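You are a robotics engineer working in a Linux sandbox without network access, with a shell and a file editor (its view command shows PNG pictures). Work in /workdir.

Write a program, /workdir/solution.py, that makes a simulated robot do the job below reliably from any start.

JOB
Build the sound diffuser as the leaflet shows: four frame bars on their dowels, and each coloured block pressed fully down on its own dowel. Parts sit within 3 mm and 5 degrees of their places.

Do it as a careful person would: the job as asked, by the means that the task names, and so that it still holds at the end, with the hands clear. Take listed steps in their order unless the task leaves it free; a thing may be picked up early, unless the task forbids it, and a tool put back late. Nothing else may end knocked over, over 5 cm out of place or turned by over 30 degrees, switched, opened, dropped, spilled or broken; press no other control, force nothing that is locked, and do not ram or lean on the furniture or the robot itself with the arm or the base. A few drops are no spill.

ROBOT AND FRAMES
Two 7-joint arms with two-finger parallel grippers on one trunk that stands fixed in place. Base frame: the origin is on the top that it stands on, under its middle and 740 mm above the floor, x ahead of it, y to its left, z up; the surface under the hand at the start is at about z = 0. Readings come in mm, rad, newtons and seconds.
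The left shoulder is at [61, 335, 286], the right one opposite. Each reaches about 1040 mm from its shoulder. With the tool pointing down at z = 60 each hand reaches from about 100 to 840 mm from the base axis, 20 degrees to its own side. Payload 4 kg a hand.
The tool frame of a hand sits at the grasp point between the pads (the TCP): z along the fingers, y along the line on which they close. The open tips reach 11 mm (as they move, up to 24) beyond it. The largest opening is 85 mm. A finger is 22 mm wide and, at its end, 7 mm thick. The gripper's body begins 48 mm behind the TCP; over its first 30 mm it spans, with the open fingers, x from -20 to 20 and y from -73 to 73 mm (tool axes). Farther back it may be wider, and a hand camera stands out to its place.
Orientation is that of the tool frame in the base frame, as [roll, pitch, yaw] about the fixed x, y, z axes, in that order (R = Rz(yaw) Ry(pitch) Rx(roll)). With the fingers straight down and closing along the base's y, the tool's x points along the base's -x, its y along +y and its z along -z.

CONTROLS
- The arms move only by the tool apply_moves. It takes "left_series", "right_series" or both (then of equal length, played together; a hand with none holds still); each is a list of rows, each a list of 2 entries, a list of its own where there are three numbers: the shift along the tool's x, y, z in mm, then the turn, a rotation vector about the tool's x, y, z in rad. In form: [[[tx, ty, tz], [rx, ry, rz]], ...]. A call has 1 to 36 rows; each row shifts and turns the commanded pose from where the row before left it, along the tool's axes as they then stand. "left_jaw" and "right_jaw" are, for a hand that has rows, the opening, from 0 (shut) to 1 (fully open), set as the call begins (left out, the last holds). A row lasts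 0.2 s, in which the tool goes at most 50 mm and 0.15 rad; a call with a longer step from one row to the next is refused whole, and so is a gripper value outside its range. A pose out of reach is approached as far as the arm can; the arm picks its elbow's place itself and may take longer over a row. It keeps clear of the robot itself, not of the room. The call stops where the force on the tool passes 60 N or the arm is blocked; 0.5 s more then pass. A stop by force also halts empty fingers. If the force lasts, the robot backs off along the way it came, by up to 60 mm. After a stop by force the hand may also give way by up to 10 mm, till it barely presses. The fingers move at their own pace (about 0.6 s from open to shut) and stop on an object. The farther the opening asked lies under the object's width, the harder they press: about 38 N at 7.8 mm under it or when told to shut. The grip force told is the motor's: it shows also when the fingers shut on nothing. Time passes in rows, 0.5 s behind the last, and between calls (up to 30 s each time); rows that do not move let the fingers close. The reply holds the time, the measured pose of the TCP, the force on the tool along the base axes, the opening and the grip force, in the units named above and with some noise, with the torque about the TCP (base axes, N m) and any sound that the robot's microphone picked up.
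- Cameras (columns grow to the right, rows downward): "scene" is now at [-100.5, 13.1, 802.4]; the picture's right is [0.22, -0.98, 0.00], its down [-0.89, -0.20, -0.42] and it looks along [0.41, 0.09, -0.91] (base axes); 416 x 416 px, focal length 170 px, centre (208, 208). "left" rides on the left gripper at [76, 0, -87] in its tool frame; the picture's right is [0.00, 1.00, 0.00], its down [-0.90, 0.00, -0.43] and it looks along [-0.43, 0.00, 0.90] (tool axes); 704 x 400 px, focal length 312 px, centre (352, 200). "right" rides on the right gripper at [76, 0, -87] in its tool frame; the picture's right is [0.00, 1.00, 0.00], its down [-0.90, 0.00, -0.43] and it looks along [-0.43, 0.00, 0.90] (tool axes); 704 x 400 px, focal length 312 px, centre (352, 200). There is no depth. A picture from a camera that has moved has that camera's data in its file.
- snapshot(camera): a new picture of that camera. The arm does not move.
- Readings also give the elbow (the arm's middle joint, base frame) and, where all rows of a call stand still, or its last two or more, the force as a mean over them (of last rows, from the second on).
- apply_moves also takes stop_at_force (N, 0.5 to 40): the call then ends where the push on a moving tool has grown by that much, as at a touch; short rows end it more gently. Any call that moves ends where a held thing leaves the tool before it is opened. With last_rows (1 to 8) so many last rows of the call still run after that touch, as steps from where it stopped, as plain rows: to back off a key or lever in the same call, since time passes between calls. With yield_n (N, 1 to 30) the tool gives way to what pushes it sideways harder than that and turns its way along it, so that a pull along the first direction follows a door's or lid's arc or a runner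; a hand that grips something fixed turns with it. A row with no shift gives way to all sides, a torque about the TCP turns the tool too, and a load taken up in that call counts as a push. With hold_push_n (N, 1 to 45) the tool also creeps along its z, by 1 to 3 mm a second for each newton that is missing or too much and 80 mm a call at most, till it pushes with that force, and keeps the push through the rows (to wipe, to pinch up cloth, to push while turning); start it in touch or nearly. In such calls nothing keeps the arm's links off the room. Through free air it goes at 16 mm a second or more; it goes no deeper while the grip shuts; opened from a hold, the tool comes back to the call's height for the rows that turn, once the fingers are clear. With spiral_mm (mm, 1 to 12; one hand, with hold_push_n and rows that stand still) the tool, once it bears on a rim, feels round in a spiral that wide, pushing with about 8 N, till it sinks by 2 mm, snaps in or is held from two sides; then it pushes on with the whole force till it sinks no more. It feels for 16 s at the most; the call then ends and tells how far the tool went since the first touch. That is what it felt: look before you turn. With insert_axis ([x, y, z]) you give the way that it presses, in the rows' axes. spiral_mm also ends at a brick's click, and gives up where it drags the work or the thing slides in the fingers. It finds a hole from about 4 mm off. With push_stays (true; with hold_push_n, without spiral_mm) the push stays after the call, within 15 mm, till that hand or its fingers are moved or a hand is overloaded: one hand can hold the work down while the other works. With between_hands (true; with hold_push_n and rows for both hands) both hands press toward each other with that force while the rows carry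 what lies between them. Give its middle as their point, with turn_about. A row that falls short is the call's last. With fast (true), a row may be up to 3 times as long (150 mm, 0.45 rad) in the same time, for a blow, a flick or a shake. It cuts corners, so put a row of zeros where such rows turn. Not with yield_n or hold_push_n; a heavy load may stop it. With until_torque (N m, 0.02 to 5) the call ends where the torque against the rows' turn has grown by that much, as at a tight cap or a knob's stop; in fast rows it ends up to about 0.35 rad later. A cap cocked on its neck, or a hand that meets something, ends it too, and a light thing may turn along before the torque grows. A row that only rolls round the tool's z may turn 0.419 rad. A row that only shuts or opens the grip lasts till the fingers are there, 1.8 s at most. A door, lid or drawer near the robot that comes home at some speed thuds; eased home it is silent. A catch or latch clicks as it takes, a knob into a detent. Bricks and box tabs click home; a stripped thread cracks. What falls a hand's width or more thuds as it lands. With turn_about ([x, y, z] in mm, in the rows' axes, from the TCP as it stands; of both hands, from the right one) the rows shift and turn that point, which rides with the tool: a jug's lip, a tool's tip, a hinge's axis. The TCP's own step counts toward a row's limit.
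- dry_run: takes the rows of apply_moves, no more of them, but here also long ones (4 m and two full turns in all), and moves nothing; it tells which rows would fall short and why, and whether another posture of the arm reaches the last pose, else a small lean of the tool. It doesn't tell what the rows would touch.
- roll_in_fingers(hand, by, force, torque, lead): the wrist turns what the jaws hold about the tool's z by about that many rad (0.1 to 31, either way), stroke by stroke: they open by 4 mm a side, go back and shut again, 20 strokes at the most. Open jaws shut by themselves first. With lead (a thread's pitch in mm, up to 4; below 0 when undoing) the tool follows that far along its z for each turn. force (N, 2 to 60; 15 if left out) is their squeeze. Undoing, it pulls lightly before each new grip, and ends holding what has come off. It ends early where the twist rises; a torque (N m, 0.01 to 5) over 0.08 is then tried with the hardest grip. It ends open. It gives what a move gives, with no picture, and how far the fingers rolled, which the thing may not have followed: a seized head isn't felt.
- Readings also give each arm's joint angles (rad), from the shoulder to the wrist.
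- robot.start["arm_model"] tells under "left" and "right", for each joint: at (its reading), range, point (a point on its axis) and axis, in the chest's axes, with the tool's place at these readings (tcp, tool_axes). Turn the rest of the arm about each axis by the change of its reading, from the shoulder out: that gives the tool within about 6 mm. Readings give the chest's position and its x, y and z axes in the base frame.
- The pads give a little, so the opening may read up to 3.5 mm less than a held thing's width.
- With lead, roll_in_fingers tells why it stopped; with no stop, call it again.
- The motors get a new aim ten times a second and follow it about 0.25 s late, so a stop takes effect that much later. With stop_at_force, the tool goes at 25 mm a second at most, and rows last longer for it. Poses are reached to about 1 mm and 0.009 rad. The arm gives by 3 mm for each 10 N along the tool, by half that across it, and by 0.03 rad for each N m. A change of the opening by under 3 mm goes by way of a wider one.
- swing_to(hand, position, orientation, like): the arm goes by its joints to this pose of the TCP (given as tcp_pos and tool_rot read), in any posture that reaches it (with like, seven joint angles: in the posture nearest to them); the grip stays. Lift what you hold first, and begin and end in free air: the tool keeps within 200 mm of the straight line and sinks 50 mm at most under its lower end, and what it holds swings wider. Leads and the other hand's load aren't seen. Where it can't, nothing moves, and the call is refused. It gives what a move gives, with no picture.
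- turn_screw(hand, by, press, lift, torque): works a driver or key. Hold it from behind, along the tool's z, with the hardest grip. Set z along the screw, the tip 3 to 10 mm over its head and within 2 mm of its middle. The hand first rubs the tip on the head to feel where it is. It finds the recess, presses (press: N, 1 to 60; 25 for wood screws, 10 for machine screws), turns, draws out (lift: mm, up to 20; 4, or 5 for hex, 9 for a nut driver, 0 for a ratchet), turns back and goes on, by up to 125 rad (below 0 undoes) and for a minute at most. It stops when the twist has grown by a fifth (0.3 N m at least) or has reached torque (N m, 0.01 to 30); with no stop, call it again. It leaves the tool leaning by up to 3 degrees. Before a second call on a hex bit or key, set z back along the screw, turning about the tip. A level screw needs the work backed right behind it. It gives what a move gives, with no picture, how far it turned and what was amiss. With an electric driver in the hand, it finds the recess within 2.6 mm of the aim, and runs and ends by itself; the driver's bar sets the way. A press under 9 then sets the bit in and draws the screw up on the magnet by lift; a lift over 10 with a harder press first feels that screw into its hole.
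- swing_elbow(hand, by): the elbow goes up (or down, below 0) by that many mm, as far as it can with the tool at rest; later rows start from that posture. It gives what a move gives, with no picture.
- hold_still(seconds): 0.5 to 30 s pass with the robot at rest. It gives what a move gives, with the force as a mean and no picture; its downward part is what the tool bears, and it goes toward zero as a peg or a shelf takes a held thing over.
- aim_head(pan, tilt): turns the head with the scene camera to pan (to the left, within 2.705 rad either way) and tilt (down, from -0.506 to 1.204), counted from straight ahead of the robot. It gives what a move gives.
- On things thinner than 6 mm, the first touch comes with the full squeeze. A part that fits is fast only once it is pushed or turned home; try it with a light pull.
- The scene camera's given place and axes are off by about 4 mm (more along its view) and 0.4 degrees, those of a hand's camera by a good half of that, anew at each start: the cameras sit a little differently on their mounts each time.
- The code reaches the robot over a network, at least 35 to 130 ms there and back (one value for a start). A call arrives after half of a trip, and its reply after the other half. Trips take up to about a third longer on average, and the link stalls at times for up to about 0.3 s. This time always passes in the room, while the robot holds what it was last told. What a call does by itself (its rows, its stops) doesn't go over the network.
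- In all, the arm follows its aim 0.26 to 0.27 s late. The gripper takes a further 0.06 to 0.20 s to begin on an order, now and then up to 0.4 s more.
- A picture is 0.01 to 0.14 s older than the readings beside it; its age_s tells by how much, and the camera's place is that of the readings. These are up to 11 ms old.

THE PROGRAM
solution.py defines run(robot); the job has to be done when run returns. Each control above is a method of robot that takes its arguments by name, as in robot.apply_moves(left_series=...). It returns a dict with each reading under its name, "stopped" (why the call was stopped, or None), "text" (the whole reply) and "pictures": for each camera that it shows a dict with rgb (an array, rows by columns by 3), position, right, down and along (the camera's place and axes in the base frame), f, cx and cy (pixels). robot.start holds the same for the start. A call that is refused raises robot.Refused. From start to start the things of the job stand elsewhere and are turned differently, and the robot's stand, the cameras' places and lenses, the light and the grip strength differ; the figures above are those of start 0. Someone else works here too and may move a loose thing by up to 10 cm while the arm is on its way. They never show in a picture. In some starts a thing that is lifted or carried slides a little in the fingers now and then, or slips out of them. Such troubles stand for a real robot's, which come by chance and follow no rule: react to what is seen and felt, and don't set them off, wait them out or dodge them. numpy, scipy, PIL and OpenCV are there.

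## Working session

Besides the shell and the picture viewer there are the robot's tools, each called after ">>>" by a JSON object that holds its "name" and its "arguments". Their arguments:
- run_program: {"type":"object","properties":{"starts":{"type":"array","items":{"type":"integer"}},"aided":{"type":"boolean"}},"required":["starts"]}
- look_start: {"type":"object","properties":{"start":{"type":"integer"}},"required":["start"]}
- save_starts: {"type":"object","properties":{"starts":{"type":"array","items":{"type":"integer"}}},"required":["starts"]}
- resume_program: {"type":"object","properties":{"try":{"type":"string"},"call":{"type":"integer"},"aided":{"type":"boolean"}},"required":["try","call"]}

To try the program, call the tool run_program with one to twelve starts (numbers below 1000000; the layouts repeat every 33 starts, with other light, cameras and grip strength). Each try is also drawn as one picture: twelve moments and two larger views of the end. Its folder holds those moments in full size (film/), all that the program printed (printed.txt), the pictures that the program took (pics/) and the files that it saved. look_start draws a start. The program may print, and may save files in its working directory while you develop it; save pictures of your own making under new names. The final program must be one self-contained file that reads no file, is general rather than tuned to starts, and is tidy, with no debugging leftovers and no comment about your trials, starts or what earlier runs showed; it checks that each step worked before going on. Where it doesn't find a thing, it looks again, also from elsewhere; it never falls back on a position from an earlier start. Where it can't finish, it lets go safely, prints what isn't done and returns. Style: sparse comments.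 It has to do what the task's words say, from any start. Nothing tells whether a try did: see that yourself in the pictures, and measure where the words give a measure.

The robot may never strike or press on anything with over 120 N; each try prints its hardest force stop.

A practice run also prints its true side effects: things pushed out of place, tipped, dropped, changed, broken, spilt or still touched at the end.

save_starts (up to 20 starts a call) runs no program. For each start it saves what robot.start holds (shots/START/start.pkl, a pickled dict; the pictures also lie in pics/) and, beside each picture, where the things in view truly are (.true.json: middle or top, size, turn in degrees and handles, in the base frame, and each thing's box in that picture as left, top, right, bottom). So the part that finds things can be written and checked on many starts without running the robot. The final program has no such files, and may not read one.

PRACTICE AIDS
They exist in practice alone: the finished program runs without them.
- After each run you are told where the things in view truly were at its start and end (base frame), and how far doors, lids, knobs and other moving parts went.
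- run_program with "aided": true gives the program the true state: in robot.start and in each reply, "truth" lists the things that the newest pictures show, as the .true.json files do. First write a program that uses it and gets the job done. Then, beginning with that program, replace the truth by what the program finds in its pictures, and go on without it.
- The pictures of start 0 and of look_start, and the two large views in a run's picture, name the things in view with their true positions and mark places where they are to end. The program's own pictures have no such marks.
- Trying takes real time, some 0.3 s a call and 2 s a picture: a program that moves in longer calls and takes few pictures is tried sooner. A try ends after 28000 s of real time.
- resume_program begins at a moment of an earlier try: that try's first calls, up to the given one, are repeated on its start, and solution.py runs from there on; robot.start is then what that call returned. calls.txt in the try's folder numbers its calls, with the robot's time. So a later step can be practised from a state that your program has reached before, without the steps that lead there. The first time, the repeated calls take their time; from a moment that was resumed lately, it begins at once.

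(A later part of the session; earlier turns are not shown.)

```bash
cd /workdir && ls && wc -l src/*.py && cat src/a_geom.py src/b_view.py
```

```text
ba0.py
col0.py
colours.txt
core.py
data
dbg.txt
dev.py
fitcol.py
lib0.py
lib1.py
mk.py
mont.py
pics
runs
shots
solution.py
src
start0
t1.py
t2.py
t3.py
t4.py
t5.py
t6.py
tmp
truth0.py
vis0.py
  201 src/a_geom.py
  125 src/b_view.py
  151 src/c_find.py
  107 src/d_scene.py
  218 src/e_plan.py
  142 src/f_rig.py
  361 src/g_job.py
 1305 total
"""Builds the sound diffuser tile: frame bars first, then the blocks from the shortest to the tallest."""
import functools
import itertools
import math

import cv2
import numpy as np
from scipy import ndimage
from scipy.spatial.transform import Rotation

PI = math.pi
HANDS = ("left", "right")

# The kit, in mm. PATTERN is the leaflet's view from above, with the board's label at the bottom.
PATTERN = (("black", "orange", "teal", "white"),
           ("white", "teal", None, "black"),
           ("teal", "black", "orange", "teal"),
           ("orange", None, "white", "orange"))
SIZE = {"bar": (168, 18, 18), "white": (36, 36, 35), "orange": (36, 36, 60), "teal": (36, 36, 85),
        "black": (36, 36, 110), "board": (187, 187, 20)}
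STEPS = ("bar", "white", "orange", "teal", "black")
PITCH = 37.4
BAR_PLACE = (-9.1, 84.3)
BAR_HOLES = (-54.7, 54.7)
BOARD_TOP, DOWEL_TOP, DOWEL_RADIUS = 20.0, 30.0, 3.4
BLOCK_CHAMFER, BEVEL = 1.5, 0.5

# The robot, in mm.
SHOULDER = {"left": np.array([60.0, 330.0, 286.0]), "right": np.array([60.0, -330.0, 286.0])}
UPPER_ARM, FOREARM, WRIST = 420.8, 314.4, 309.5
CAMERA_PLACE = {"left": (75.8, 0.0, -86.6), "right": (75.7, 0.0, -88.4)}
CAMERA_TILT = 0.4449


def pose(at=(0, 0, 0), turn=(0, 0, 0)):
    T = np.eye(4)
    T[:3, :3] = Rotation.from_rotvec(turn).as_matrix()
    T[:3, 3] = at
    return T


def flat(x, y, z, yaw):
    return pose((x, y, z), (0, 0, yaw))


def inv(T):
    out = np.eye(4)
    out[:3, :3] = T[:3, :3].T
    out[:3, 3] = -T[:3, :3].T @ T[:3, 3]
    return out


def carry(T, points):
    return np.asarray(points, float) @ T[:3, :3].T + T[:3, 3]


def yaw_of(T):
    return math.atan2(T[1, 0], T[0, 0])


def wrap(angle, period=2 * PI):
    return (angle + period / 2) % period - period / 2


def gap(A, B):
    return float(np.linalg.norm(A[:3, 3] - B[:3, 3]))


def angle(A, B):
    return float(Rotation.from_matrix(A[:3, :3].T @ B[:3, :3]).magnitude())


CORNERS = np.array(list(itertools.product((-1.0, 1.0), repeat=3)))


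class Box:
    """A box with its middle and axes at T. A part's holes open toward its -z."""

    def __init__(self, T, size, kind=None):
        self.T, self.size, self.kind = T, np.array(size, float), kind

    def at(self, T):
        return Box(T, self.size, self.kind)

    @property
    def middle(self):
        return self.T[:3, 3]

    @property
    def top(self):
        return float(self.corners()[:, 2].max())

    @property
    def bottom(self):
        return float(self.corners()[:, 2].min())

    def corners(self, grow=0.0):
        return carry(self.T, CORNERS * (self.size / 2 + grow))

    def distance(self, points):
        q = np.abs(carry(inv(self.T), points)) - self.size / 2
        return np.linalg.norm(np.maximum(q, 0), axis=-1) + np.minimum(q.max(-1), 0)

    def hides(self, eye, points, grow=0.0):
        back = inv(self.T)
        origin = carry(back, eye)
        ray = carry(back, points) - origin + 1e-9
        a, b = (-self.size / 2 - grow - origin) / ray, (self.size / 2 + grow - origin) / ray
        enter, leave = np.minimum(a, b).max(-1), np.maximum(a, b).min(-1)
        return (enter < leave) & (enter < 1) & (leave > 0)

    def surface(self, step):
        """Points on the faces, and the faces' normals."""
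        points, normals = [], []
        for axis, sign in itertools.product(range(3), (-1, 1)):
            lines = [np.linspace(-s / 2, s / 2, math.ceil(s / step) + 1) for s in self.size]
            lines[axis] = [sign * self.size[axis] / 2]
            face = np.stack(np.meshgrid(*lines), -1).reshape(-1, 3)
            points.append(carry(self.T, face))
            normals.append(np.tile(sign * self.T[:3, axis], (len(face), 1)))
        return np.vstack(points), np.vstack(normals)

    def edges(self, eye, step):
        """Points on the edges that face the eye, their directions, and which lie on the outline."""
        half, local = self.size / 2, carry(inv(self.T), eye)
        near = np.linalg.norm(local) < 200
        points, tangents, outline = [], [], []
        for (axis, i, j), si, sj in itertools.product(((0, 1, 2), (1, 0, 2), (2, 0, 1)), (-1, 1), (-1, 1)):
            faces = (si * local[i] > half[i], sj * local[j] > half[j])
            cut = BLOCK_CHAMFER * (j == 2 and sj > 0) if self.kind in STEPS[1:] else BEVEL
            slope = si * local[i] + sj * local[j] > half[i] + half[j] - cut
            if all(faces):
                insets = [(0, cut), (cut, 0)] if near and cut > 1 else [(cut / 2, cut / 2)]
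            else:
                insets = [(0, cut) if faces[0] != slope else (cut, 0)] * any(faces)
            along = np.linspace(-half[axis] + 3, half[axis] - 3, max(3, round(self.size[axis] / step)))
            for di, dj in insets:
                line = np.zeros((len(along), 3))
                line[:, axis], line[:, i], line[:, j] = along, si * (half[i] - di), sj * (half[j] - dj)
                points.append(line)
                tangents.append(np.tile(self.T[:3, axis], (len(along), 1)))
                outline.append(np.full(len(along), not all(faces)))
        return carry(self.T, np.vstack(points)), np.vstack(tangents), np.concatenate(outline)


def span(x, y, z):
    return Box(pose([np.mean(r) for r in (x, y, z)]), [abs(r[1] - r[0]) for r in (x, y, z)])


def strut(a, b, width, thickness):
    """A box from a to b whose width lies level or, for a strut in the plane x = 0, along x."""
    a, b = np.asarray(a, float), np.asarray(b, float)
    z = (b - a) / np.linalg.norm(b - a)
    x = np.array([1.0, 0, 0]) if abs(z[0]) < 1e-6 else np.array([-z[1], z[0], 0]) / math.hypot(z[0], z[1])
    T = pose((a + b) / 2)
    T[:3, :3] = np.column_stack([x, np.cross(z, x), z])
    return Box(T, (width, thickness, np.linalg.norm(b - a)))


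def tip_reach(width):
    """How far the fingertips lie beyond the TCP at this opening."""
    return math.sqrt(57.0 ** 2 - (width / 2 - 5.5) ** 2) - 32.9


def fingers(width):
    """The fingers and their links, in the tool frame."""
    y, tip = width / 2, tip_reach(width)
    out = []
    for s in (-1, 1):
        out += [span((-11, 11), (s * y, s * (y + 7.5)), (tip - 38, tip)),
                span((-11, 11), (s * (y + 7), s * (y + 14)), (tip - 40, tip - 6)),
                strut((0, s * (y + 7), tip - 38), (0, s * 13, -88), 39, 13),
                strut((0, s * (y + 5), tip - 43), (0, s * (y + 30), tip - 50), 27, 11),
                strut((0, s * (y + 26), tip - 45), (0, s * (56 + 0.14 * width), tip - 102), 27, 13)]
    return out


HAND_BODY = (span((-20, 20), (-40, 40), (-80, -48)), span((-38, 38), (-40, 40), (-330, -78)),
             span((-57, -35), (-20, 20), (-126, -79)), span((35, 96), (-23, 23), (-120, -76)))
HEAD_POLE = span((-75, 42), (-45, 45), (0, 190))


def kit_places():
    """Each part's place on the board, in the order of the leaflet's steps."""
    places = [Box(flat(0, 0, 0, k * PI / 2) @ flat(*BAR_PLACE, BOARD_TOP + 9, 0), SIZE["bar"], "bar")
              for k in range(4)]
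    for kind, (row, col) in itertools.product(STEPS, np.ndindex(4, 4)):
        if PATTERN[row][col] == kind:
            T = flat((col - 1.5) * PITCH, (1.5 - row) * PITCH, BOARD_TOP + SIZE[kind][2] / 2, 0)
            places.append(Box(T, SIZE[kind], kind))
    return places


def holes(part):
    offsets = BAR_HOLES if part.kind == "bar" else (0.0,)
    return carry(part.T, [(x, 0, -part.size[2] / 2) for x in offsets])


PLACES = kit_places()
PLATE = Box(flat(0, 0, BOARD_TOP / 2, 0), SIZE["board"], "board")


# Colours as (log G, log G/B, log R/G) relative to the table's: mean, spreads, correlations (12, 13, 23).
COLOURS = {
#COL#
}
OTHER_COLOUR = 0.02


def log_colour(rgb):
    r, g, b = np.moveaxis(np.log(cv2.GaussianBlur(rgb, (0, 0), 0.7).astype(np.float32) + 4), -1, 0)
    return np.stack([g, g - b, r - g], -1)


def colour_odds(rgb, table):
    """For each colour class, how likely each pixel belongs to it."""
    colour, density = log_colour(rgb) - table, {}
    for name, (mean, spread, (ab, ac, bc)) in COLOURS.items():
        cov = np.outer(spread, spread) * np.array([[1, ab, ac], [ab, 1, bc], [ac, bc, 1]])
        off = cv2.transform(colour - np.float32(mean), np.linalg.inv(np.linalg.cholesky(cov)))
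        off[..., 2] *= (rgb[..., 0] < 248) | (off[..., 2] > 0)
        d2 = cv2.transform(off * off, np.ones((1, 3)))
        density[name] = np.float32(0.07 / math.sqrt(np.linalg.det(cov))) * cv2.pow(1 + d2 / 7, -5)
    density["white"] += np.float32(20) * ((rgb[..., 1] > 240) & (rgb[..., 2] > 205))
    total = sum(density.values()) + OTHER_COLOUR
    return {name: d / total for name, d in density.items()}


def sample(image, pixels, outside=0):
    """The image at (column, row) positions, counted from the picture's corner."""
    shape = pixels.shape[:-1]
    grid = (pixels.reshape(-1, 2) - 0.5).astype(np.float32)
    count = len(grid)
    grid = np.vstack([grid, np.zeros((512 - count % 512, 2), np.float32)]).reshape(-1, 512, 2)
    out = cv2.remap(image, grid, None, cv2.INTER_LINEAR, borderValue=outside)
    return out.reshape(-1, *image.shape[2:])[:count].reshape(*shape, *image.shape[2:])


class Camera:
    """What has been learnt about a hand camera: how it sits on its mount and how it renders the table."""

    def __init__(self, hand):
        self.error = np.eye(4)
        self.table = None
        self.mount = pose(CAMERA_PLACE[hand], (0, -CAMERA_TILT, 0)) @ pose(turn=(0, 0, PI / 2))


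class View:
    """A hand camera's picture, with the robot's own parts masked out."""

    def __init__(self, picture, camera, width, links):
        self.camera = camera
        self.rgb = np.ascontiguousarray(picture["rgb"])
        self.image = self.rgb.astype(np.float32)
        self.f, self.centre = picture["f"], np.array([picture["cx"], picture["cy"]])
        self.given = pose(picture["position"])
        self.given[:3, :3] = Rotation.from_matrix(
            np.column_stack([picture[k] for k in ("right", "down", "along")])).as_matrix()
        self.tool = self.given @ inv(camera.mount)
        grippers = [finger.at(self.tool @ finger.T) for finger in fingers(width)]
        self.clear = (1 - self.cover(links, 4)) * (1 - self.cover(grippers, 2.5))
        self._odds = None

    @property
    def T(self):
        return self.given @ self.camera.error

    @property
    def eye(self):
        return self.T[:3, 3]

    @property
    def odds(self):
        if self._odds is None:
            self._odds = colour_odds(self.rgb, self.camera.table)
        return self._odds

    def project(self, points, T=None):
        q = carry(inv(self.T if T is None else T), points)
        return q[..., :2] / np.maximum(q[..., 2:], 1.0) * self.f + self.centre

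    def shows(self, points, blockers=()):
        """Which points lie in the picture, hidden neither by the robot nor by the blockers."""
        pixels = self.project(points)
        seen = (sample(self.clear, pixels) > 0.99) & (abs(pixels - self.centre) < self.centre - 4).all(-1)
        for box in blockers:
            if seen.any():
                seen[seen] = ~box.hides(self.eye, points[seen], 1.5)
        return seen

    def cover(self, boxes, grow=0.0):
        mask = np.zeros(self.rgb.shape[:2], np.float32)
        for box in boxes:
            points = Box(box.T, box.size + 2 * grow).surface(60)[0]
            points = points[carry(inv(self.T), points)[:, 2] > 12]
            if len(points) > 2:
                hull = cv2.convexHull(np.round((self.project(points) - 0.5) * 4).astype(np.int32))
                cv2.fillConvexPoly(mask, hull, 1.0, cv2.LINE_8, 2)
        return mask


def table_colour(views):
    points = np.stack(np.meshgrid(np.arange(90, 480, 6.0), np.arange(-260, 460, 6.0), [0.0]), -1).reshape(-1, 3)
    colours = []
    for view in views:
        pixels = view.project(points)
        colours.append(sample(log_colour(view.rgb), pixels)[sample(view.clear, pixels) > 0.99])
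    colours = np.vstack(colours)
    middle = np.median(colours, 0)
    return np.median(colours[np.abs(colours - middle) @ (0, 1, 3) < 0.3], 0).astype(np.float32)


def arm_links(model, reading):
    """Boxes round the links of both arms, from their joint readings."""
    links = [HEAD_POLE]
    for hand in HANDS:
        arm, T, joints = model[hand], pose(reading["chest position"]), []
        for at, point, axis, q in zip(arm["at"], arm["point"], arm["axis"], reading[hand + "_joint angles"]):
            joints.append(carry(T, point))
            T = T @ pose(point) @ pose(turn=np.multiply(axis, q - at)) @ pose(np.negative(point))
        foot = joints[0] * (1, 1, 0)
        for turn in (0, PI / 4):
            links.append(Box(flat(*foot[:2], 170, turn), (78, 78, 340)))
        links.append(strut(joints[1], joints[3], 110, 100))
    return links
```

```bash
cd /workdir && cat src/c_find.py src/d_scene.py
```

```text
TABLE_AREA = ((-10.0, 650.0), (-540.0, 700.0))
CELL = 3.0
ON_TABLE = (20, 20, 0, 0, 0, 0.5)


def ground_grid(area):
    return np.stack(np.meshgrid(np.arange(*area[0], CELL), np.arange(*area[1], CELL), [0.0]), -1)[:, :, 0]


def around(point, radius):
    return [(max(c - radius, low), min(c + radius, high)) for c, (low, high) in zip(point, TABLE_AREA)]


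def occupancy(views, kinds, heights, grid):
    """How well the pictures agree that these colours fill the column over each cell."""
    agree, doubt = 0, 0.4
    for view in views:
        own = sum(view.odds[k] for k in kinds)
        hiding = sum(view.odds[k] for k in STEPS if k not in kinds)
        evidence = np.dstack([own, 1 - own - 0.85 * hiding]) * view.clear[..., None]
        column = np.array([sample(evidence, view.project(grid + (0, 0, z))) for z in heights])
        against = column[..., 1].max(0)
        agree, doubt = agree + column[..., 0].mean(0) * (1 - against), doubt + against
    return agree / (agree + doubt)


def footprints(filled, grid, length, width, count):
    """The best places for a rectangle in an occupancy map, as (score, x, y, yaw)."""
    radius = math.ceil((math.hypot(length, width) / 2 + 12) / CELL)
    y, x = np.mgrid[-radius:radius + 1, -radius:radius + 1] * CELL
    period = PI / 2 if length == width else PI
    yaws = np.linspace(0, period, math.ceil(period * length / 9), endpoint=False)
    scores = []
    for yaw in yaws:
        c, s = math.cos(yaw), math.sin(yaw)
        out = np.maximum(abs(c * x + s * y) - length / 2, abs(c * y - s * x) - width / 2)
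        inside, ring = np.clip(-out / CELL, 0, 1), np.clip(np.minimum(out, 11 - out) / CELL, 0, 1)
        kernel = np.float32(inside / inside.sum() - ring / ring.sum())
        scores.append(cv2.filter2D(filled, -1, kernel, borderType=cv2.BORDER_CONSTANT))
    best, which, found = np.max(scores, 0), np.argmax(scores, 0), []
    while len(found) < count and best.max() > 0.15:
        cell = np.unravel_index(best.argmax(), best.shape)
        yaw = yaws[which[cell]]
        found.append((float(best[cell]), *grid[cell][:2], yaw))
        best[Box(flat(*grid[cell], yaw), (1.5 * length, 1.5 * width, 1)).distance(grid) < 0] = 0
    return found


class Shape:
    """Rigidly joined boxes and bare dowels, in their own frame."""

    def __init__(self, boxes, dowels=()):
        self.boxes, self.dowels = boxes, np.reshape(dowels, (-1, 3))

    def edges(self, T, view, blockers):
        """Visible edge points and directions in the shape's frame, and which are on dowels."""
        eye = carry(inv(T), view.eye)
        step = max(4.0, np.linalg.norm(eye) / 60)
        lines = [box.edges(eye, step) + (np.array(i),) for i, box in enumerate(self.boxes)]
        turns = np.arange(10) * PI / 5
        spokes = np.column_stack([np.cos(turns), np.sin(turns), 0 * turns])
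        for dowel in self.dowels:
            top = np.array([*dowel[:2], DOWEL_TOP])
            lines.append((top + DOWEL_RADIUS * spokes, np.cross((0, 0, 1), spokes), None, -1))
        points, tangents = (np.vstack([line[i] for line in lines]) for i in (0, 1))
        owner = np.concatenate([np.full(len(line[0]), line[3]) for line in lines])
        keep = view.shows(carry(T, points), blockers)
        for i, box in enumerate(self.boxes):
            keep &= (owner == i) | ~box.hides(eye, points, 1.0 if i else -1.0)
        return points[keep], tangents[keep], owner[keep] < 0


def plain(part):
    return Shape([part.at(np.eye(4))])


def assembly(filled):
    dowels = [hole for i, place in enumerate(PLACES) if i not in filled for hole in holes(place)]
    return Shape([PLATE] + [PLACES[i] for i in filled], dowels)


def find_edges(view, points, tangents, dowel, reach):
    """For model edge points: the picture's normals, the offsets to the nearest edges (px), their strengths."""
    pixels = view.project(points)
    along = view.project(points + tangents) - pixels
    along /= np.linalg.norm(along, axis=1, keepdims=True) + 1e-9
    normal = np.column_stack([-along[:, 1], along[:, 0]])
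    reach = np.maximum(1.2, reach * view.f / np.linalg.norm(points - view.eye, axis=1))[:, None]
    steps = np.arange(-math.ceil(reach.max() * 1.4) - 1, math.ceil(reach.max() * 1.4) + 1.1, 0.5)
    line = pixels[:, None] + steps[:, None] * normal[:, None]
    profile = sum(sample(view.image, line + side * along[:, None]) for side in (-0.8, 0, 0.8)) / 3
    change = (profile[:, 2:] - profile[:, :-2]) / np.sqrt(profile.mean((1, 2), keepdims=True) + 20)
    slope = np.where(dowel[:, None], np.maximum(-change.sum(2), 0) / math.sqrt(3), np.linalg.norm(change, axis=2))
    middle, steps = slope[:, 1:-1], steps[2:-2]
    peaks = (middle >= slope[:, :-2]) & (middle > slope[:, 2:])
    score = peaks * np.sqrt(middle) * np.exp(-(steps / reach) ** 2)
    rows, best = np.arange(len(points)), score.argmax(1)
    before, peak, after = (slope[rows, best + i] for i in range(3))
    offset = steps[best] + 0.25 * np.clip((after - before) / np.maximum(2 * peak - before - after, 1e-6), -1, 1)
    return normal, offset, np.clip(peak * (score.max(1) > 0) - 0.15, 0, 1), reach[:, 0]


def refine(T, shape, views, blockers=(), freedom=ON_TABLE, reaches=(6, 4, 2.5, 1.5, 1), camera=None):
    """Moves the shape till its edges meet those in the pictures. Gives the pose and the share of edges met.

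    freedom holds the expected errors along and about the shape's axes; with camera, its mount is fitted too.
    """
    scale = np.array([*freedom, *((2.5,) * 3 + (0.005,) * 3 if camera else (0,) * 6)], float)
    moved, support, count = np.zeros(12), 0.0, 0
    visible = []
    for i, reach in enumerate(reaches):
        if i in (0, 2):
            visible = [(view, *shape.edges(T, view, blockers)) for view in views]
        rows = []
        for view, points, tangents, dowel in (v for v in visible if len(v[1])):
            world = carry(T, points)
            normal, offset, strength, width = find_edges(view, world, tangents @ T[:3, :3].T, dowel, reach)
            q = carry(inv(view.T), world)
            pull = np.column_stack([normal, -(normal * q[:, :2]).sum(1) / q[:, 2]]) * view.f / q[:, 2:]
            own = pull @ view.T[:3, :3].T @ T[:3, :3]
            rows.append(np.column_stack([own, np.cross(points, own), -pull, -np.cross(q, pull), offset,
                                         strength * np.where(dowel, reach < 3, 1), width]))
        if not rows:
            return T, 0.0, 0
        rows = np.vstack(rows)
        slopes, (offset, strength, width) = rows[:, :12] * scale, rows[:, 12:].T
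        step = np.zeros(12)
        for narrowing in (0.8, 0.5, 0.4):
            weight = strength / (1 + ((offset - slopes @ step) / (narrowing * width)) ** 2)
            step = np.linalg.solve((slopes.T * weight) @ slopes + np.eye(12), (slopes.T * weight) @ offset - moved)
        moved += step
        support = float(np.mean((abs(offset - slopes @ step) < 0.8 * width) * np.minimum(1, 3 * strength)))
        step, count = step * scale, len(rows)
        T = T @ pose(step[:3], step[3:6])
        if camera:
            camera.error = camera.error @ pose(step[6:9], step[9:])
    return T, support, count


def colour_match(part, views, blockers=()):
    """How much of the part's visible surface has its colour, and how much of the rim just outside it."""
    inner = Box(part.T, part.size - 5).surface(7)
    inside, outside = [], []
    for view in views:
        points = inner[0][((view.eye - inner[0]) * inner[1]).sum(1) > 0]
        rim, _, outline = Box(part.T, part.size + 9).edges(view.eye, 7)
        for found, spots in ((inside, points), (outside, rim[outline])):
            found.extend(sample(view.odds[part.kind], view.project(spots))[view.shows(spots, blockers)])
    return (float(np.mean(inside)), float(np.mean(outside))) if len(inside) > 12 and outside else (0.0, 0.0)


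LEAFLET_SIZE, LEAFLET_LEAN = (40.0, 424.0, 320.0), 0.35


def find_leaflets(views):
    """Boxes round the standing leaflets: a long white foot with white leaning back over it."""
    grid, half = ground_grid(((380, 680), (-700, 1100))), round(LEAFLET_SIZE[1] / 2 / CELL)

    def whiteness(heights):
        seen = sum(sample(np.dstack([v.odds["white"] * v.clear, v.clear]), v.project(grid + (z * LEAFLET_LEAN, 0, z)))
                   for v in views for z in heights)
        return seen[..., 0] / (seen[..., 1] + 0.1), seen[..., 1] > 0.9

    white, seen = whiteness((2,))
    foot = cv2.filter2D(white, -1, np.float32([[-1] * 5 + [0] + [1] * 5]) / 5)
    foot = foot * (whiteness(range(10, 200, 20))[0] > 0.25) - np.float32(0.15) * seen
    shifts, scores, found = range(-12, 13), [], []
    for shift in shifts:
        line = cv2.line(np.zeros((2 * half + 1, 25), np.float32), (12 + shift, 0), (12 - shift, 2 * half), 1.0)
        scores.append(cv2.filter2D(foot, -1, line / line.sum(), borderType=cv2.BORDER_CONSTANT) - 0.001 * abs(shift))
    score, which = np.max(scores, 0), np.argmax(scores, 0)
    while score.max() > 0.04 and len(found) < 2:
        cell = np.unravel_index(score.argmax(), score.shape)
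        T = flat(*grid[cell], shifts[which[cell]] / half) @ pose(turn=(0, LEAFLET_LEAN, 0))
        found.append(Box(T @ pose((LEAFLET_SIZE[0] / 2, 0, LEAFLET_SIZE[2] / 2)), LEAFLET_SIZE))
        score[abs(grid[..., 1] - grid[cell][1]) < LEAFLET_SIZE[1]] = 0
    return found


def behind(leaflets, part):
    places = [carry(inv(leaflet.T), part.middle) + (leaflet.size[0] / 2, 0, 0) for leaflet in leaflets]
    return any(x > -15 and abs(y) < LEAFLET_SIZE[1] / 2 + 5 for x, y, _ in places)


def dowel_marks(T, views, blockers):
    """How plainly a dowel's top shows on each of the 16 block positions."""
    marks = np.zeros((4, 4))
    for row, col in np.ndindex(4, 4):
        dowel, seen = Shape([], [((col - 1.5) * PITCH, (1.5 - row) * PITCH, 0)]), []
        for view in views:
            points, tangents, on_dowel = dowel.edges(T, view, blockers)
            if len(points):
                _, offset, strength, reach = find_edges(view, carry(T, points), tangents @ T[:3, :3].T, on_dowel, 1)
                seen.extend(strength * (abs(offset) < reach))
        marks[row, col] = np.mean(seen) if seen else np.nan
    return marks


def orient_board(T, views, blockers):
    """Turns the board's frame so that its two empty positions lie as in the leaflet. Gives the margin too."""
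    marks = dowel_marks(T, views, blockers)
    marks = np.nan_to_num(marks / np.nanmedian(marks), nan=0.5)
    empty = np.array([[kind is None for kind in row] for row in PATTERN])
    misfit = [marks[np.rot90(empty, k)].mean() for k in range(4)]
    return T @ flat(0, 0, 0, int(np.argmin(misfit)) * PI / 2), float(np.diff(np.sort(misfit))[0])


def find_board(views, filled=(), area=TABLE_AREA):
    """The board's pose up to a quarter turn, or None."""
    grid = ground_grid(area)
    kinds = {"board"} | {PLACES[i].kind for i in filled}
    for score, x, y, yaw in footprints(occupancy(views, kinds, (BOARD_TOP,), grid), grid, *SIZE["board"][:2], 1):
        if score > 0.35:
            return refine(flat(x, y, 0, yaw), Shape([PLATE]), views)[0]
    return None


def fit_part(part, views, blockers, reaches=(6, 4, 2.5, 1.5), rim=1.0):
    """Fits a part that rests on the table. Gives it with how well it matches, from 0 to 1."""
    upward = abs(part.T[2, :3]) > 0.7
    freedom = (*np.where(upward, 0, 20), *np.where(upward, 0.5, 0))
    T, support, _ = refine(part.T, plain(part), views, blockers, freedom, reaches)
    inside, outside = colour_match(part.at(T), views, blockers)
    return part.at(T), support * max(0.0, inside - rim * outside)


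def in_sight(part, views, blockers):
    points = part.surface(20)[0]
    return any(view.shows(points, blockers).mean() > 0.7 for view in views)


def overlap(a, b):
    return gap(a.T, b.T) < 200 and b.distance(a.surface(9)[0]).min() < -4


def find_parts(views, wanted, known, leaflets, area=TABLE_AREA, lying=False):
    """The loose parts in the pictures. wanted gives their number by kind; known things are no candidates."""
    grid, candidates = ground_grid(area), []
    for kind, count in wanted.items():
        stances = [np.eye(4)] + [pose(turn=(0, PI / 2, 0))] * (lying and kind not in ("bar", "white"))
        for stance in stances[:2 * count]:
            length, width, height = abs(stance[:3, :3] @ SIZE[kind]).round()
            filled = occupancy(views, [kind], (2, height / 2, height - 2), grid)
            for _, x, y, yaw in footprints(filled, grid, length, width, count + 5):
                part = Box(flat(x, y, height / 2, yaw) @ stance, SIZE[kind], kind)
                if not behind(leaflets, part) and not any(overlap(part, box) for box in known):
                    candidates.append(fit_part(part, views, known))
    found = []
    for part, match in sorted(candidates, key=lambda c: -c[1]):
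        if match > 0.1 and sum(p.kind == part.kind for p in found) < wanted[part.kind]:
            if not any(overlap(part, box) for box in found):
                part, match = fit_part(part, views, [*known, *found], (4, 2.5, 1.5))
                part.match = match
                if match > 0.27:
                    found.append(part)
    return found
```

```bash
cd /workdir && cat src/e_plan.py src/f_rig.py
```

```text
SAFE_HEIGHT, TRAVEL_HEIGHT = 142.0, 275.0
PICK_ROOM, TIGHT_ROOM, RELEASE_ROOM = 16.0, 8.0, 6.0
TILTS = (0, 0.15, -0.15, 0.3, -0.3, 0.45, -0.45, -0.6, 0.6, -0.8, -1.0, -1.15)
TABLE = span((-2000, 2000), (-2000, 2000), (-50, 0))


def pointing(x, y, z, yaw, tilt=0.0):
    """A tool pose with the fingers down, tilted about the line on which they close."""
    return flat(x, y, z, yaw) @ pose(turn=(0, PI + tilt, 0))


def heading(tool):
    yaw = math.atan2(-tool[0, 1], tool[1, 1])
    return yaw, math.atan2(-tool[:2, 2] @ (math.cos(yaw), math.sin(yaw)), -tool[2, 2])


def level(tool):
    return pointing(*tool[:3, 3], *heading(tool))


def raised(T, by):
    return pose((0, 0, by)) @ T


def joints(hand, tool):
    """The joint angles with the elbow up, and the wrist's distance from the shoulder."""
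    wrist = tool[:3, 3] - WRIST * tool[:3, 2] - SHOULDER[hand]
    distance, side = np.linalg.norm(wrist), 1 if hand == "left" else -1
    swing = math.atan2(wrist[1], wrist[0])
    elbow = math.acos(np.clip((distance ** 2 - UPPER_ARM ** 2 - FOREARM ** 2) / (2 * UPPER_ARM * FOREARM), -1, 1))
    lift = (math.atan2(math.hypot(*wrist[:2]), wrist[2])
            - math.atan2(FOREARM * math.sin(elbow), UPPER_ARM + FOREARM * math.cos(elbow)))
    R = inv(flat(0, 0, 0, swing) @ pose(turn=(0, lift + elbow, 0))) @ tool
    twist, bend, roll = math.atan2(R[1, 2], R[0, 2]), math.acos(np.clip(R[2, 2], -1, 1)), math.atan2(-R[2, 1], R[2, 0])
    return [-side * swing, lift, 0.0, elbow, side * twist, bend, side * roll], distance


def reach_slack(hand, tool):
    """Below 0 out of reach, from 1 on well within it."""
    (swing, _, _, _, twist, bend, roll), distance = joints(hand, tool)
    return min((distance - 252) / 40, (724 - distance) / 50, (2.75 - abs(roll)) / 0.5, (1.97 - bend) / 0.2,
               (bend - 0.2) / 0.3, (2.0 - abs(twist)) / 0.5, (2.2 - abs(swing)) / 0.4)


@functools.lru_cache(None)
def hand_points(width, room):
    boxes = [(box, 7) for w in (width, min(85, width + room)) for box in fingers(w)] + [(box, 14) for box in HAND_BODY]
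    points = np.vstack([box.surface(step)[0] for box, step in boxes])
    return points[np.unique(np.round(points / 2), axis=0, return_index=True)[1]]


def clearance(points, obstacles):
    """The least room between the points and the (box, margin) obstacles, up to 20 mm."""
    room, low, high = 20.0, points.min(0), points.max(0)
    for box, margin in obstacles:
        extent = abs(box.T[:3, :3]) @ box.size / 2 + room + margin
        if (box.middle + extent > low).all() and (box.middle - extent < high).all():
            near = points[(abs(points - box.middle) < extent).all(1)]
            if len(near):
                room = min(room, box.distance(near).min() - margin)
    return room


def outline(tool, held=None):
    points = hand_points(36, PICK_ROOM)
    return carry(tool, np.vstack([points, held.corners()]) if held else points)


def hover(tool, held=None):
    """The pose above from which the hand and its load clear all parts."""
    return raised(tool, max(SAFE_HEIGHT - outline(tool, held)[:, 2].min(), 30))


def robot_room(hand, points):
    """How far the points keep from the columns of the arms and of the head."""
    columns = [(*SHOULDER[h][:2], 60, 350 if h == hand else 750) for h in HANDS] + [(-15, 0, 64, 900)]
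    return min(np.hypot(points[:, 0] - x, points[:, 1] - y).min(initial=200, where=points[:, 2] < top) - radius
               for x, y, radius, top in columns)


def pose_cost(hand, tool, held, room, obstacles):
    """What it costs to grip or let go of the held part at this pose."""
    slack, tilt = reach_slack(hand, tool), heading(tool)[1]
    if slack < 0 or not -1.25 < tilt < 0.85:
        return math.inf
    above = hover(tool, held)
    slack = min(slack, reach_slack(hand, above), *(robot_room(hand, outline(T)) / 15 for T in (tool, above)))
    if slack < 0:
        return math.inf
    free = clearance(carry(tool, hand_points(grip_width(held), room)), obstacles)
    if free < 0:
        return math.inf
    return 3 * max(0, 1 - slack) ** 2 + 3 * max(0, 1 - free / 8) ** 2 + 2 * tilt ** 2


def grip_width(held):
    return float(held.size[np.argmax(abs(held.T[1, :3]))])


def grips(part):
    """Ways to take the part as (cost, tool pose), cheapest first."""
    up, found = int(np.argmax(abs(part.T[2, :3]))), []
    height = part.size[up]
    for axis in (a for a in range(3) if a != up and part.size[a] < 65):
        other = 3 - axis - up
        spare = int((part.size[other] / 2 - 16) / 13)
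        depths = (13, 10) if height < 20 else [d for d in (29, 21, 13) if d < height - 6]
        for sign, tilt, depth, shift in itertools.product((1, -1), TILTS, depths, range(-spare, spare + 1)):
            middle = part.middle + 13 * shift * part.T[:3, other]
            middle += (height - depth) / 2 * part.T[:3, up] * np.sign(part.T[2, up])
            tool = pointing(*middle, math.atan2(-sign * part.T[0, axis], sign * part.T[1, axis]), tilt)
            tool = tool @ pose((0, 0, depth / 2 - 5 * abs(tilt) - tip_reach(part.size[axis])))
            found.append((abs(tilt) + 0.05 * (depths[0] - depth) + (0.6 if part.kind == "bar" else 0.15) * abs(shift), tool))
    return sorted(found, key=lambda grip: grip[0])


def turns(part):
    count = 2 if part.kind == "bar" else 4
    return [part.T @ flat(0, 0, 0, 2 * PI * k / count) for k in range(count)]


def flips_needed(part):
    """How many quarter turns in the hand bring the part's holes to face down."""
    if part.T[2, 2] > 0.7:
        return 0
    return 1 if (abs(part.T[2, 0]) > 0.7 if part.kind == "bar" else part.T[2, 2] > -0.7) else 2


STANCES = [pose(turn=turn) for turn in ((0, 0, 0), (0, PI / 2, 0), (0, -PI / 2, 0), (PI / 2, 0, 0), (-PI / 2, 0, 0),
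                                        (PI, 0, 0))]


def standing(kind, stance, x, y, yaw, floor=0.0):
    height = abs(stance[2, :3]) @ SIZE[kind]
    return Box(flat(x, y, floor + height / 2, yaw) @ stance, SIZE[kind], kind)


class Plan:
    """A hand takes the part at the pose pick and sets it down at target: on a place of the board, or aside."""

    def __init__(self, cost, hand, part, pick, room, target, place):
        self.cost, self.hand, self.part, self.pick, self.room = cost, hand, part, pick, room
        self.target, self.place = target, place
        self.held = part.at(inv(pick) @ part.T)
        self.drop = level(target @ inv(self.held.T))


def best_drop(hand, held, targets, obstacles, bound=math.inf):
    """The cheapest of the (cost, pose, place) targets for a held part, or None."""
    best, back = None, inv(held.T)
    for cost, T, place in targets:
        tool = T @ back
        if cost < bound and abs(tool[2, 1]) < 0.4 and tool[2, 2] < -0.3:
            cost += pose_cost(hand, level(tool), held, RELEASE_ROOM, obstacles)
            if cost < bound:
                best, bound = (cost, T, place), cost - 0.1
    return best


def best_plan(part, targets, obstacles, hand_costs, banned=(), bound=math.inf):
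    """The cheapest plan that brings the part to one of the targets, or None."""
    best, targets = None, sorted(targets, key=lambda target: target[0])
    for (own, pick), (hand, extra) in itertools.product(grips(part), hand_costs.items()):
        if own + extra >= bound or any(h == hand and gap(T, pick) < 30 and angle(T, pick) < 0.1 for h, T in banned):
            continue
        held = part.at(inv(pick) @ part.T)
        cost, room = pose_cost(hand, pick, held, PICK_ROOM, obstacles), PICK_ROOM
        if 1.5 < cost:
            cost, room = min((cost, room), (1.5 + pose_cost(hand, pick, held, TIGHT_ROOM, obstacles), TIGHT_ROOM))
        cost += own + extra
        if drop := cost < bound and best_drop(hand, held, targets, obstacles, bound - cost):
            best = Plan(cost + drop[0], hand, part, pick, room, *drop[1:])
            bound = best.cost - 0.1
    return best


def open_air(hand, point):
    """The nearest spot over which the upright hand can turn freely."""
    spot, shoulder = np.array(point[:2], float), SHOULDER[hand][:2]
    for _ in range(3):
        for column in (shoulder * (1, -1), np.array([-15.0, 0])):
            spot[0] = max(spot[0], column[0] + math.sqrt(max(0, 195 ** 2 - (spot[1] - column[1]) ** 2)))
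        spot[0] = min(spot[0], 460)
        radius = np.linalg.norm(spot - shoulder)
        spot = shoulder + (spot - shoulder) * np.clip(radius, 290, 620) / radius
    return spot


def route(hand, start, goal, held=None):
    """Poses from one hovering pose to another, upright in between and round the hand's own shoulder."""
    ends, height = [], max(TRAVEL_HEIGHT, hover(pointing(0, 0, 0, 0), held)[2, 3])
    for tool in (start, goal):
        out = open_air(hand, tool[:3, 3]) - SHOULDER[hand][:2]
        swing = math.atan2(out[1], out[0])
        ends.append([np.linalg.norm(out), swing, max(tool[2, 3], height), (heading(tool)[0] - swing) % (2 * PI)])
    path = []
    for radius, swing, z, yaw in np.linspace(*ends, 7):
        spot = open_air(hand, SHOULDER[hand][:2] + radius * np.array([math.cos(swing), math.sin(swing)]))
        path.append(pointing(*spot, z, np.clip(yaw, 0.45, 2 * PI - 0.45) + swing))
    return path + [goal]


def squared(T):
    """A part's pose in the tool frame once the pads have centred and squared it."""
    axis = T[:3, np.argmax(abs(T[1, :3]))]
    turn = np.cross(axis * np.sign(axis[1]), (0, 1, 0))
    return pose(T[:3, 3] * (1, 0, 1), turn) @ pose(-T[:3, 3]) @ T


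def way_in(place, filled):
    """The height over the board at which a part meets something, and a shift that keeps a bar off its neighbours."""
    beside = [PLACES[i] for i in filled if place.distance(PLACES[i].surface(9)[0]).min() < 4]
    away = np.zeros(3)
    for bar in beside * (place.kind == "bar"):
        away += -place.T[:3, 0] if carry(inv(place.T), bar.middle)[0] > 0 else place.T[:3, 1]
    return max([DOWEL_TOP] + [box.top for box in beside]) - BOARD_TOP, 1.3 * away


PARK = {"left": pointing(230, 620, 400, PI + 0.8), "right": pointing(230, -620, 400, PI - 0.8)}


class Setback(Exception):
    """A step did not go as planned."""


def rows_along(start, path, step, turn=0.14):
    rows = []
    for goal in path:
        change = inv(start) @ goal
        shift, spin = change[:3, 3], Rotation.from_matrix(change[:3, :3]).as_rotvec()
        count = math.ceil(max(np.linalg.norm(shift) / step, np.linalg.norm(spin) / turn) - 1e-4)
        for i in range(count):
            rows.append([(shift / count @ pose(turn=spin * i / count)[:3, :3]).tolist(), (spin / count).tolist()])
        start = goal if count else start
    return rows


class Rig:
    """The robot, working with one hand at a time while the other is parked."""

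    def __init__(self, robot):
        self.robot, self.reading = robot, robot.start
        self.cameras = {hand: Camera(hand) for hand in HANDS}
        self.shift = {hand: np.zeros(3) for hand in HANDS}
        self.hand = self.aim = self.held = None
        self.stops, self.heard = [], ""

    def read(self, name):
        return self.reading[f"{self.hand}_{name}"]

    def measured(self):
        T = pose(self.read("tcp_pos"))
        T[:3, :3] = Rotation.from_euler("xyz", self.read("tool_rot")).as_matrix()
        return T

    @property
    def tool(self):
        """Where the tool is, in the same terms as its camera's pictures."""
        return pose(self.shift[self.hand]) @ self.measured()

    def holds(self):
        return self.held is not None and abs(self.read("width") + 1 - grip_width(self.held)) < 3

    def begin(self):
        for self.hand in HANDS:
            self.aim = self.measured()
            x, _, z = self.aim[:3, 3]
            self.move(pose((min(450 - x, 0), 0, 400 - z)) @ self.aim, opening=85)
        for self.hand in reversed(HANDS):
            self.swing_home()

    def swing_home(self):
        park = PARK[self.hand]
        self.reading = self.robot.swing_to(
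            hand=self.hand, position=park[:3, 3].tolist(), like=[float(q) for q in joints(self.hand, park)[0]],
            orientation=Rotation.from_matrix(park[:3, :3]).as_euler("xyz").tolist())
        self.aim = park

    def use(self, hand):
        if hand != self.hand:
            self.park()
            self.hand, self.aim = hand, PARK[hand]

    def park(self):
        if gap(self.aim, PARK[self.hand]) > 1:
            self.move(*route(self.hand, self.aim, PARK[self.hand]))
            self.swing_home()

    def move(self, *path, opening=None, step=40, rest=0, **options):
        """Moves straight from pose to pose. Tells whether the arm got there unhindered."""
        rows = rows_along(self.aim, path, step) + [[[0, 0, 0], [0, 0, 0]]] * rest
        start, goal = self.aim, path[-1] if path else self.aim
        if opening is not None:
            options[self.hand + "_jaw"] = min(1.0, opening / 85)
        for first in range(0, len(rows), 36):
            self.reading = self.robot.apply_moves(**{self.hand + "_series": rows[first:first + 36]}, **options)
            self.heard += str(self.reading.get("heard", ""))
            trace(self, path, options)  #D
            if self.reading["stopped"] or any("out of reach" in key for key in self.reading):
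                self.aim = self.measured()
                if "on the row's line" in self.reading["text"] and gap(start, goal) > 0.1:
                    way = (goal - start)[:3, 3] / gap(start, goal)
                    self.aim = pose(way * ((self.aim - goal)[:3, 3] @ way)) @ goal
                return False
        self.aim = goal
        if np.linalg.norm(self.read("wrist_force")) < 3:
            self.stops.append((self.measured(), goal))
        return True

    def bring(self, point, spot, **options):
        """Shifts the tool so that a point riding with it comes to the spot, allowing for the arm's recent errors."""
        errors = [carry(got, point) - carry(aim, point) for got, aim in self.stops[-4:]
                  if gap(aim, self.aim) < 25 and angle(aim, self.aim) < 1e-4]
        error = self.shift[self.hand] + (np.mean(errors, 0) if errors else 0)
        return self.move(pose(spot - error - carry(self.aim, point)) @ self.aim, **options)

    def travel(self, goal, **options):
        if not self.move(*route(self.hand, self.aim, goal, self.held), **options):
            raise Setback("the arm was held up on its way")
        if gap(self.measured(), goal) > 5 or angle(self.measured(), goal) > 0.025:
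            self.aim = self.measured()
            self.move(goal)

    def rise(self):
        if outline(self.aim, self.held)[:, 2].min() < SAFE_HEIGHT - 5:
            above = hover(self.aim, self.held)
            self.move(raised(self.aim, 14), step=7)
            self.move(above)

    def set_jaws(self, opening):
        self.move(opening=opening, rest=4)

    def can_follow(self, path):
        reply = self.robot.dry_run(**{self.hand + "_series": rows_along(self.aim, path, 400, 1.0)})
        if any("fall short" in key for key in reply): note("DRY", reply["text"][:300])  #D
        return not any("fall short" in key for key in reply)

    def look(self):
        picture = self.robot.snapshot(camera=self.hand)["pictures"][self.hand]
        links = arm_links(self.robot.start["arm_model"], self.reading)
        view = View(picture, self.cameras[self.hand], self.read("width"), links)
        self.shift[self.hand] = view.tool[:3, 3] - self.read("tcp_pos")
        keep(self, view)  #D
        return view

    def look_from(self, goal):
        """A picture of the table from this pose, with whatever the hand holds masked out."""
        self.travel(goal, opening=None if self.held else 85)
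        view = self.look()
        if self.held:
            view.clear *= 1 - view.cover([self.held.at(view.tool @ self.held.T)], 4)
        return view

    def look_at(self, point, z, turn):
        """A picture from over the point, with the hand turned by so much from its middle posture."""
        spot, shoulder = open_air(self.hand, point), SHOULDER[self.hand]
        swing = math.atan2(spot[1] - shoulder[1], spot[0] - shoulder[0])
        return self.look_from(pointing(*spot, z, swing + PI - turn * np.sign(shoulder[1])))
```

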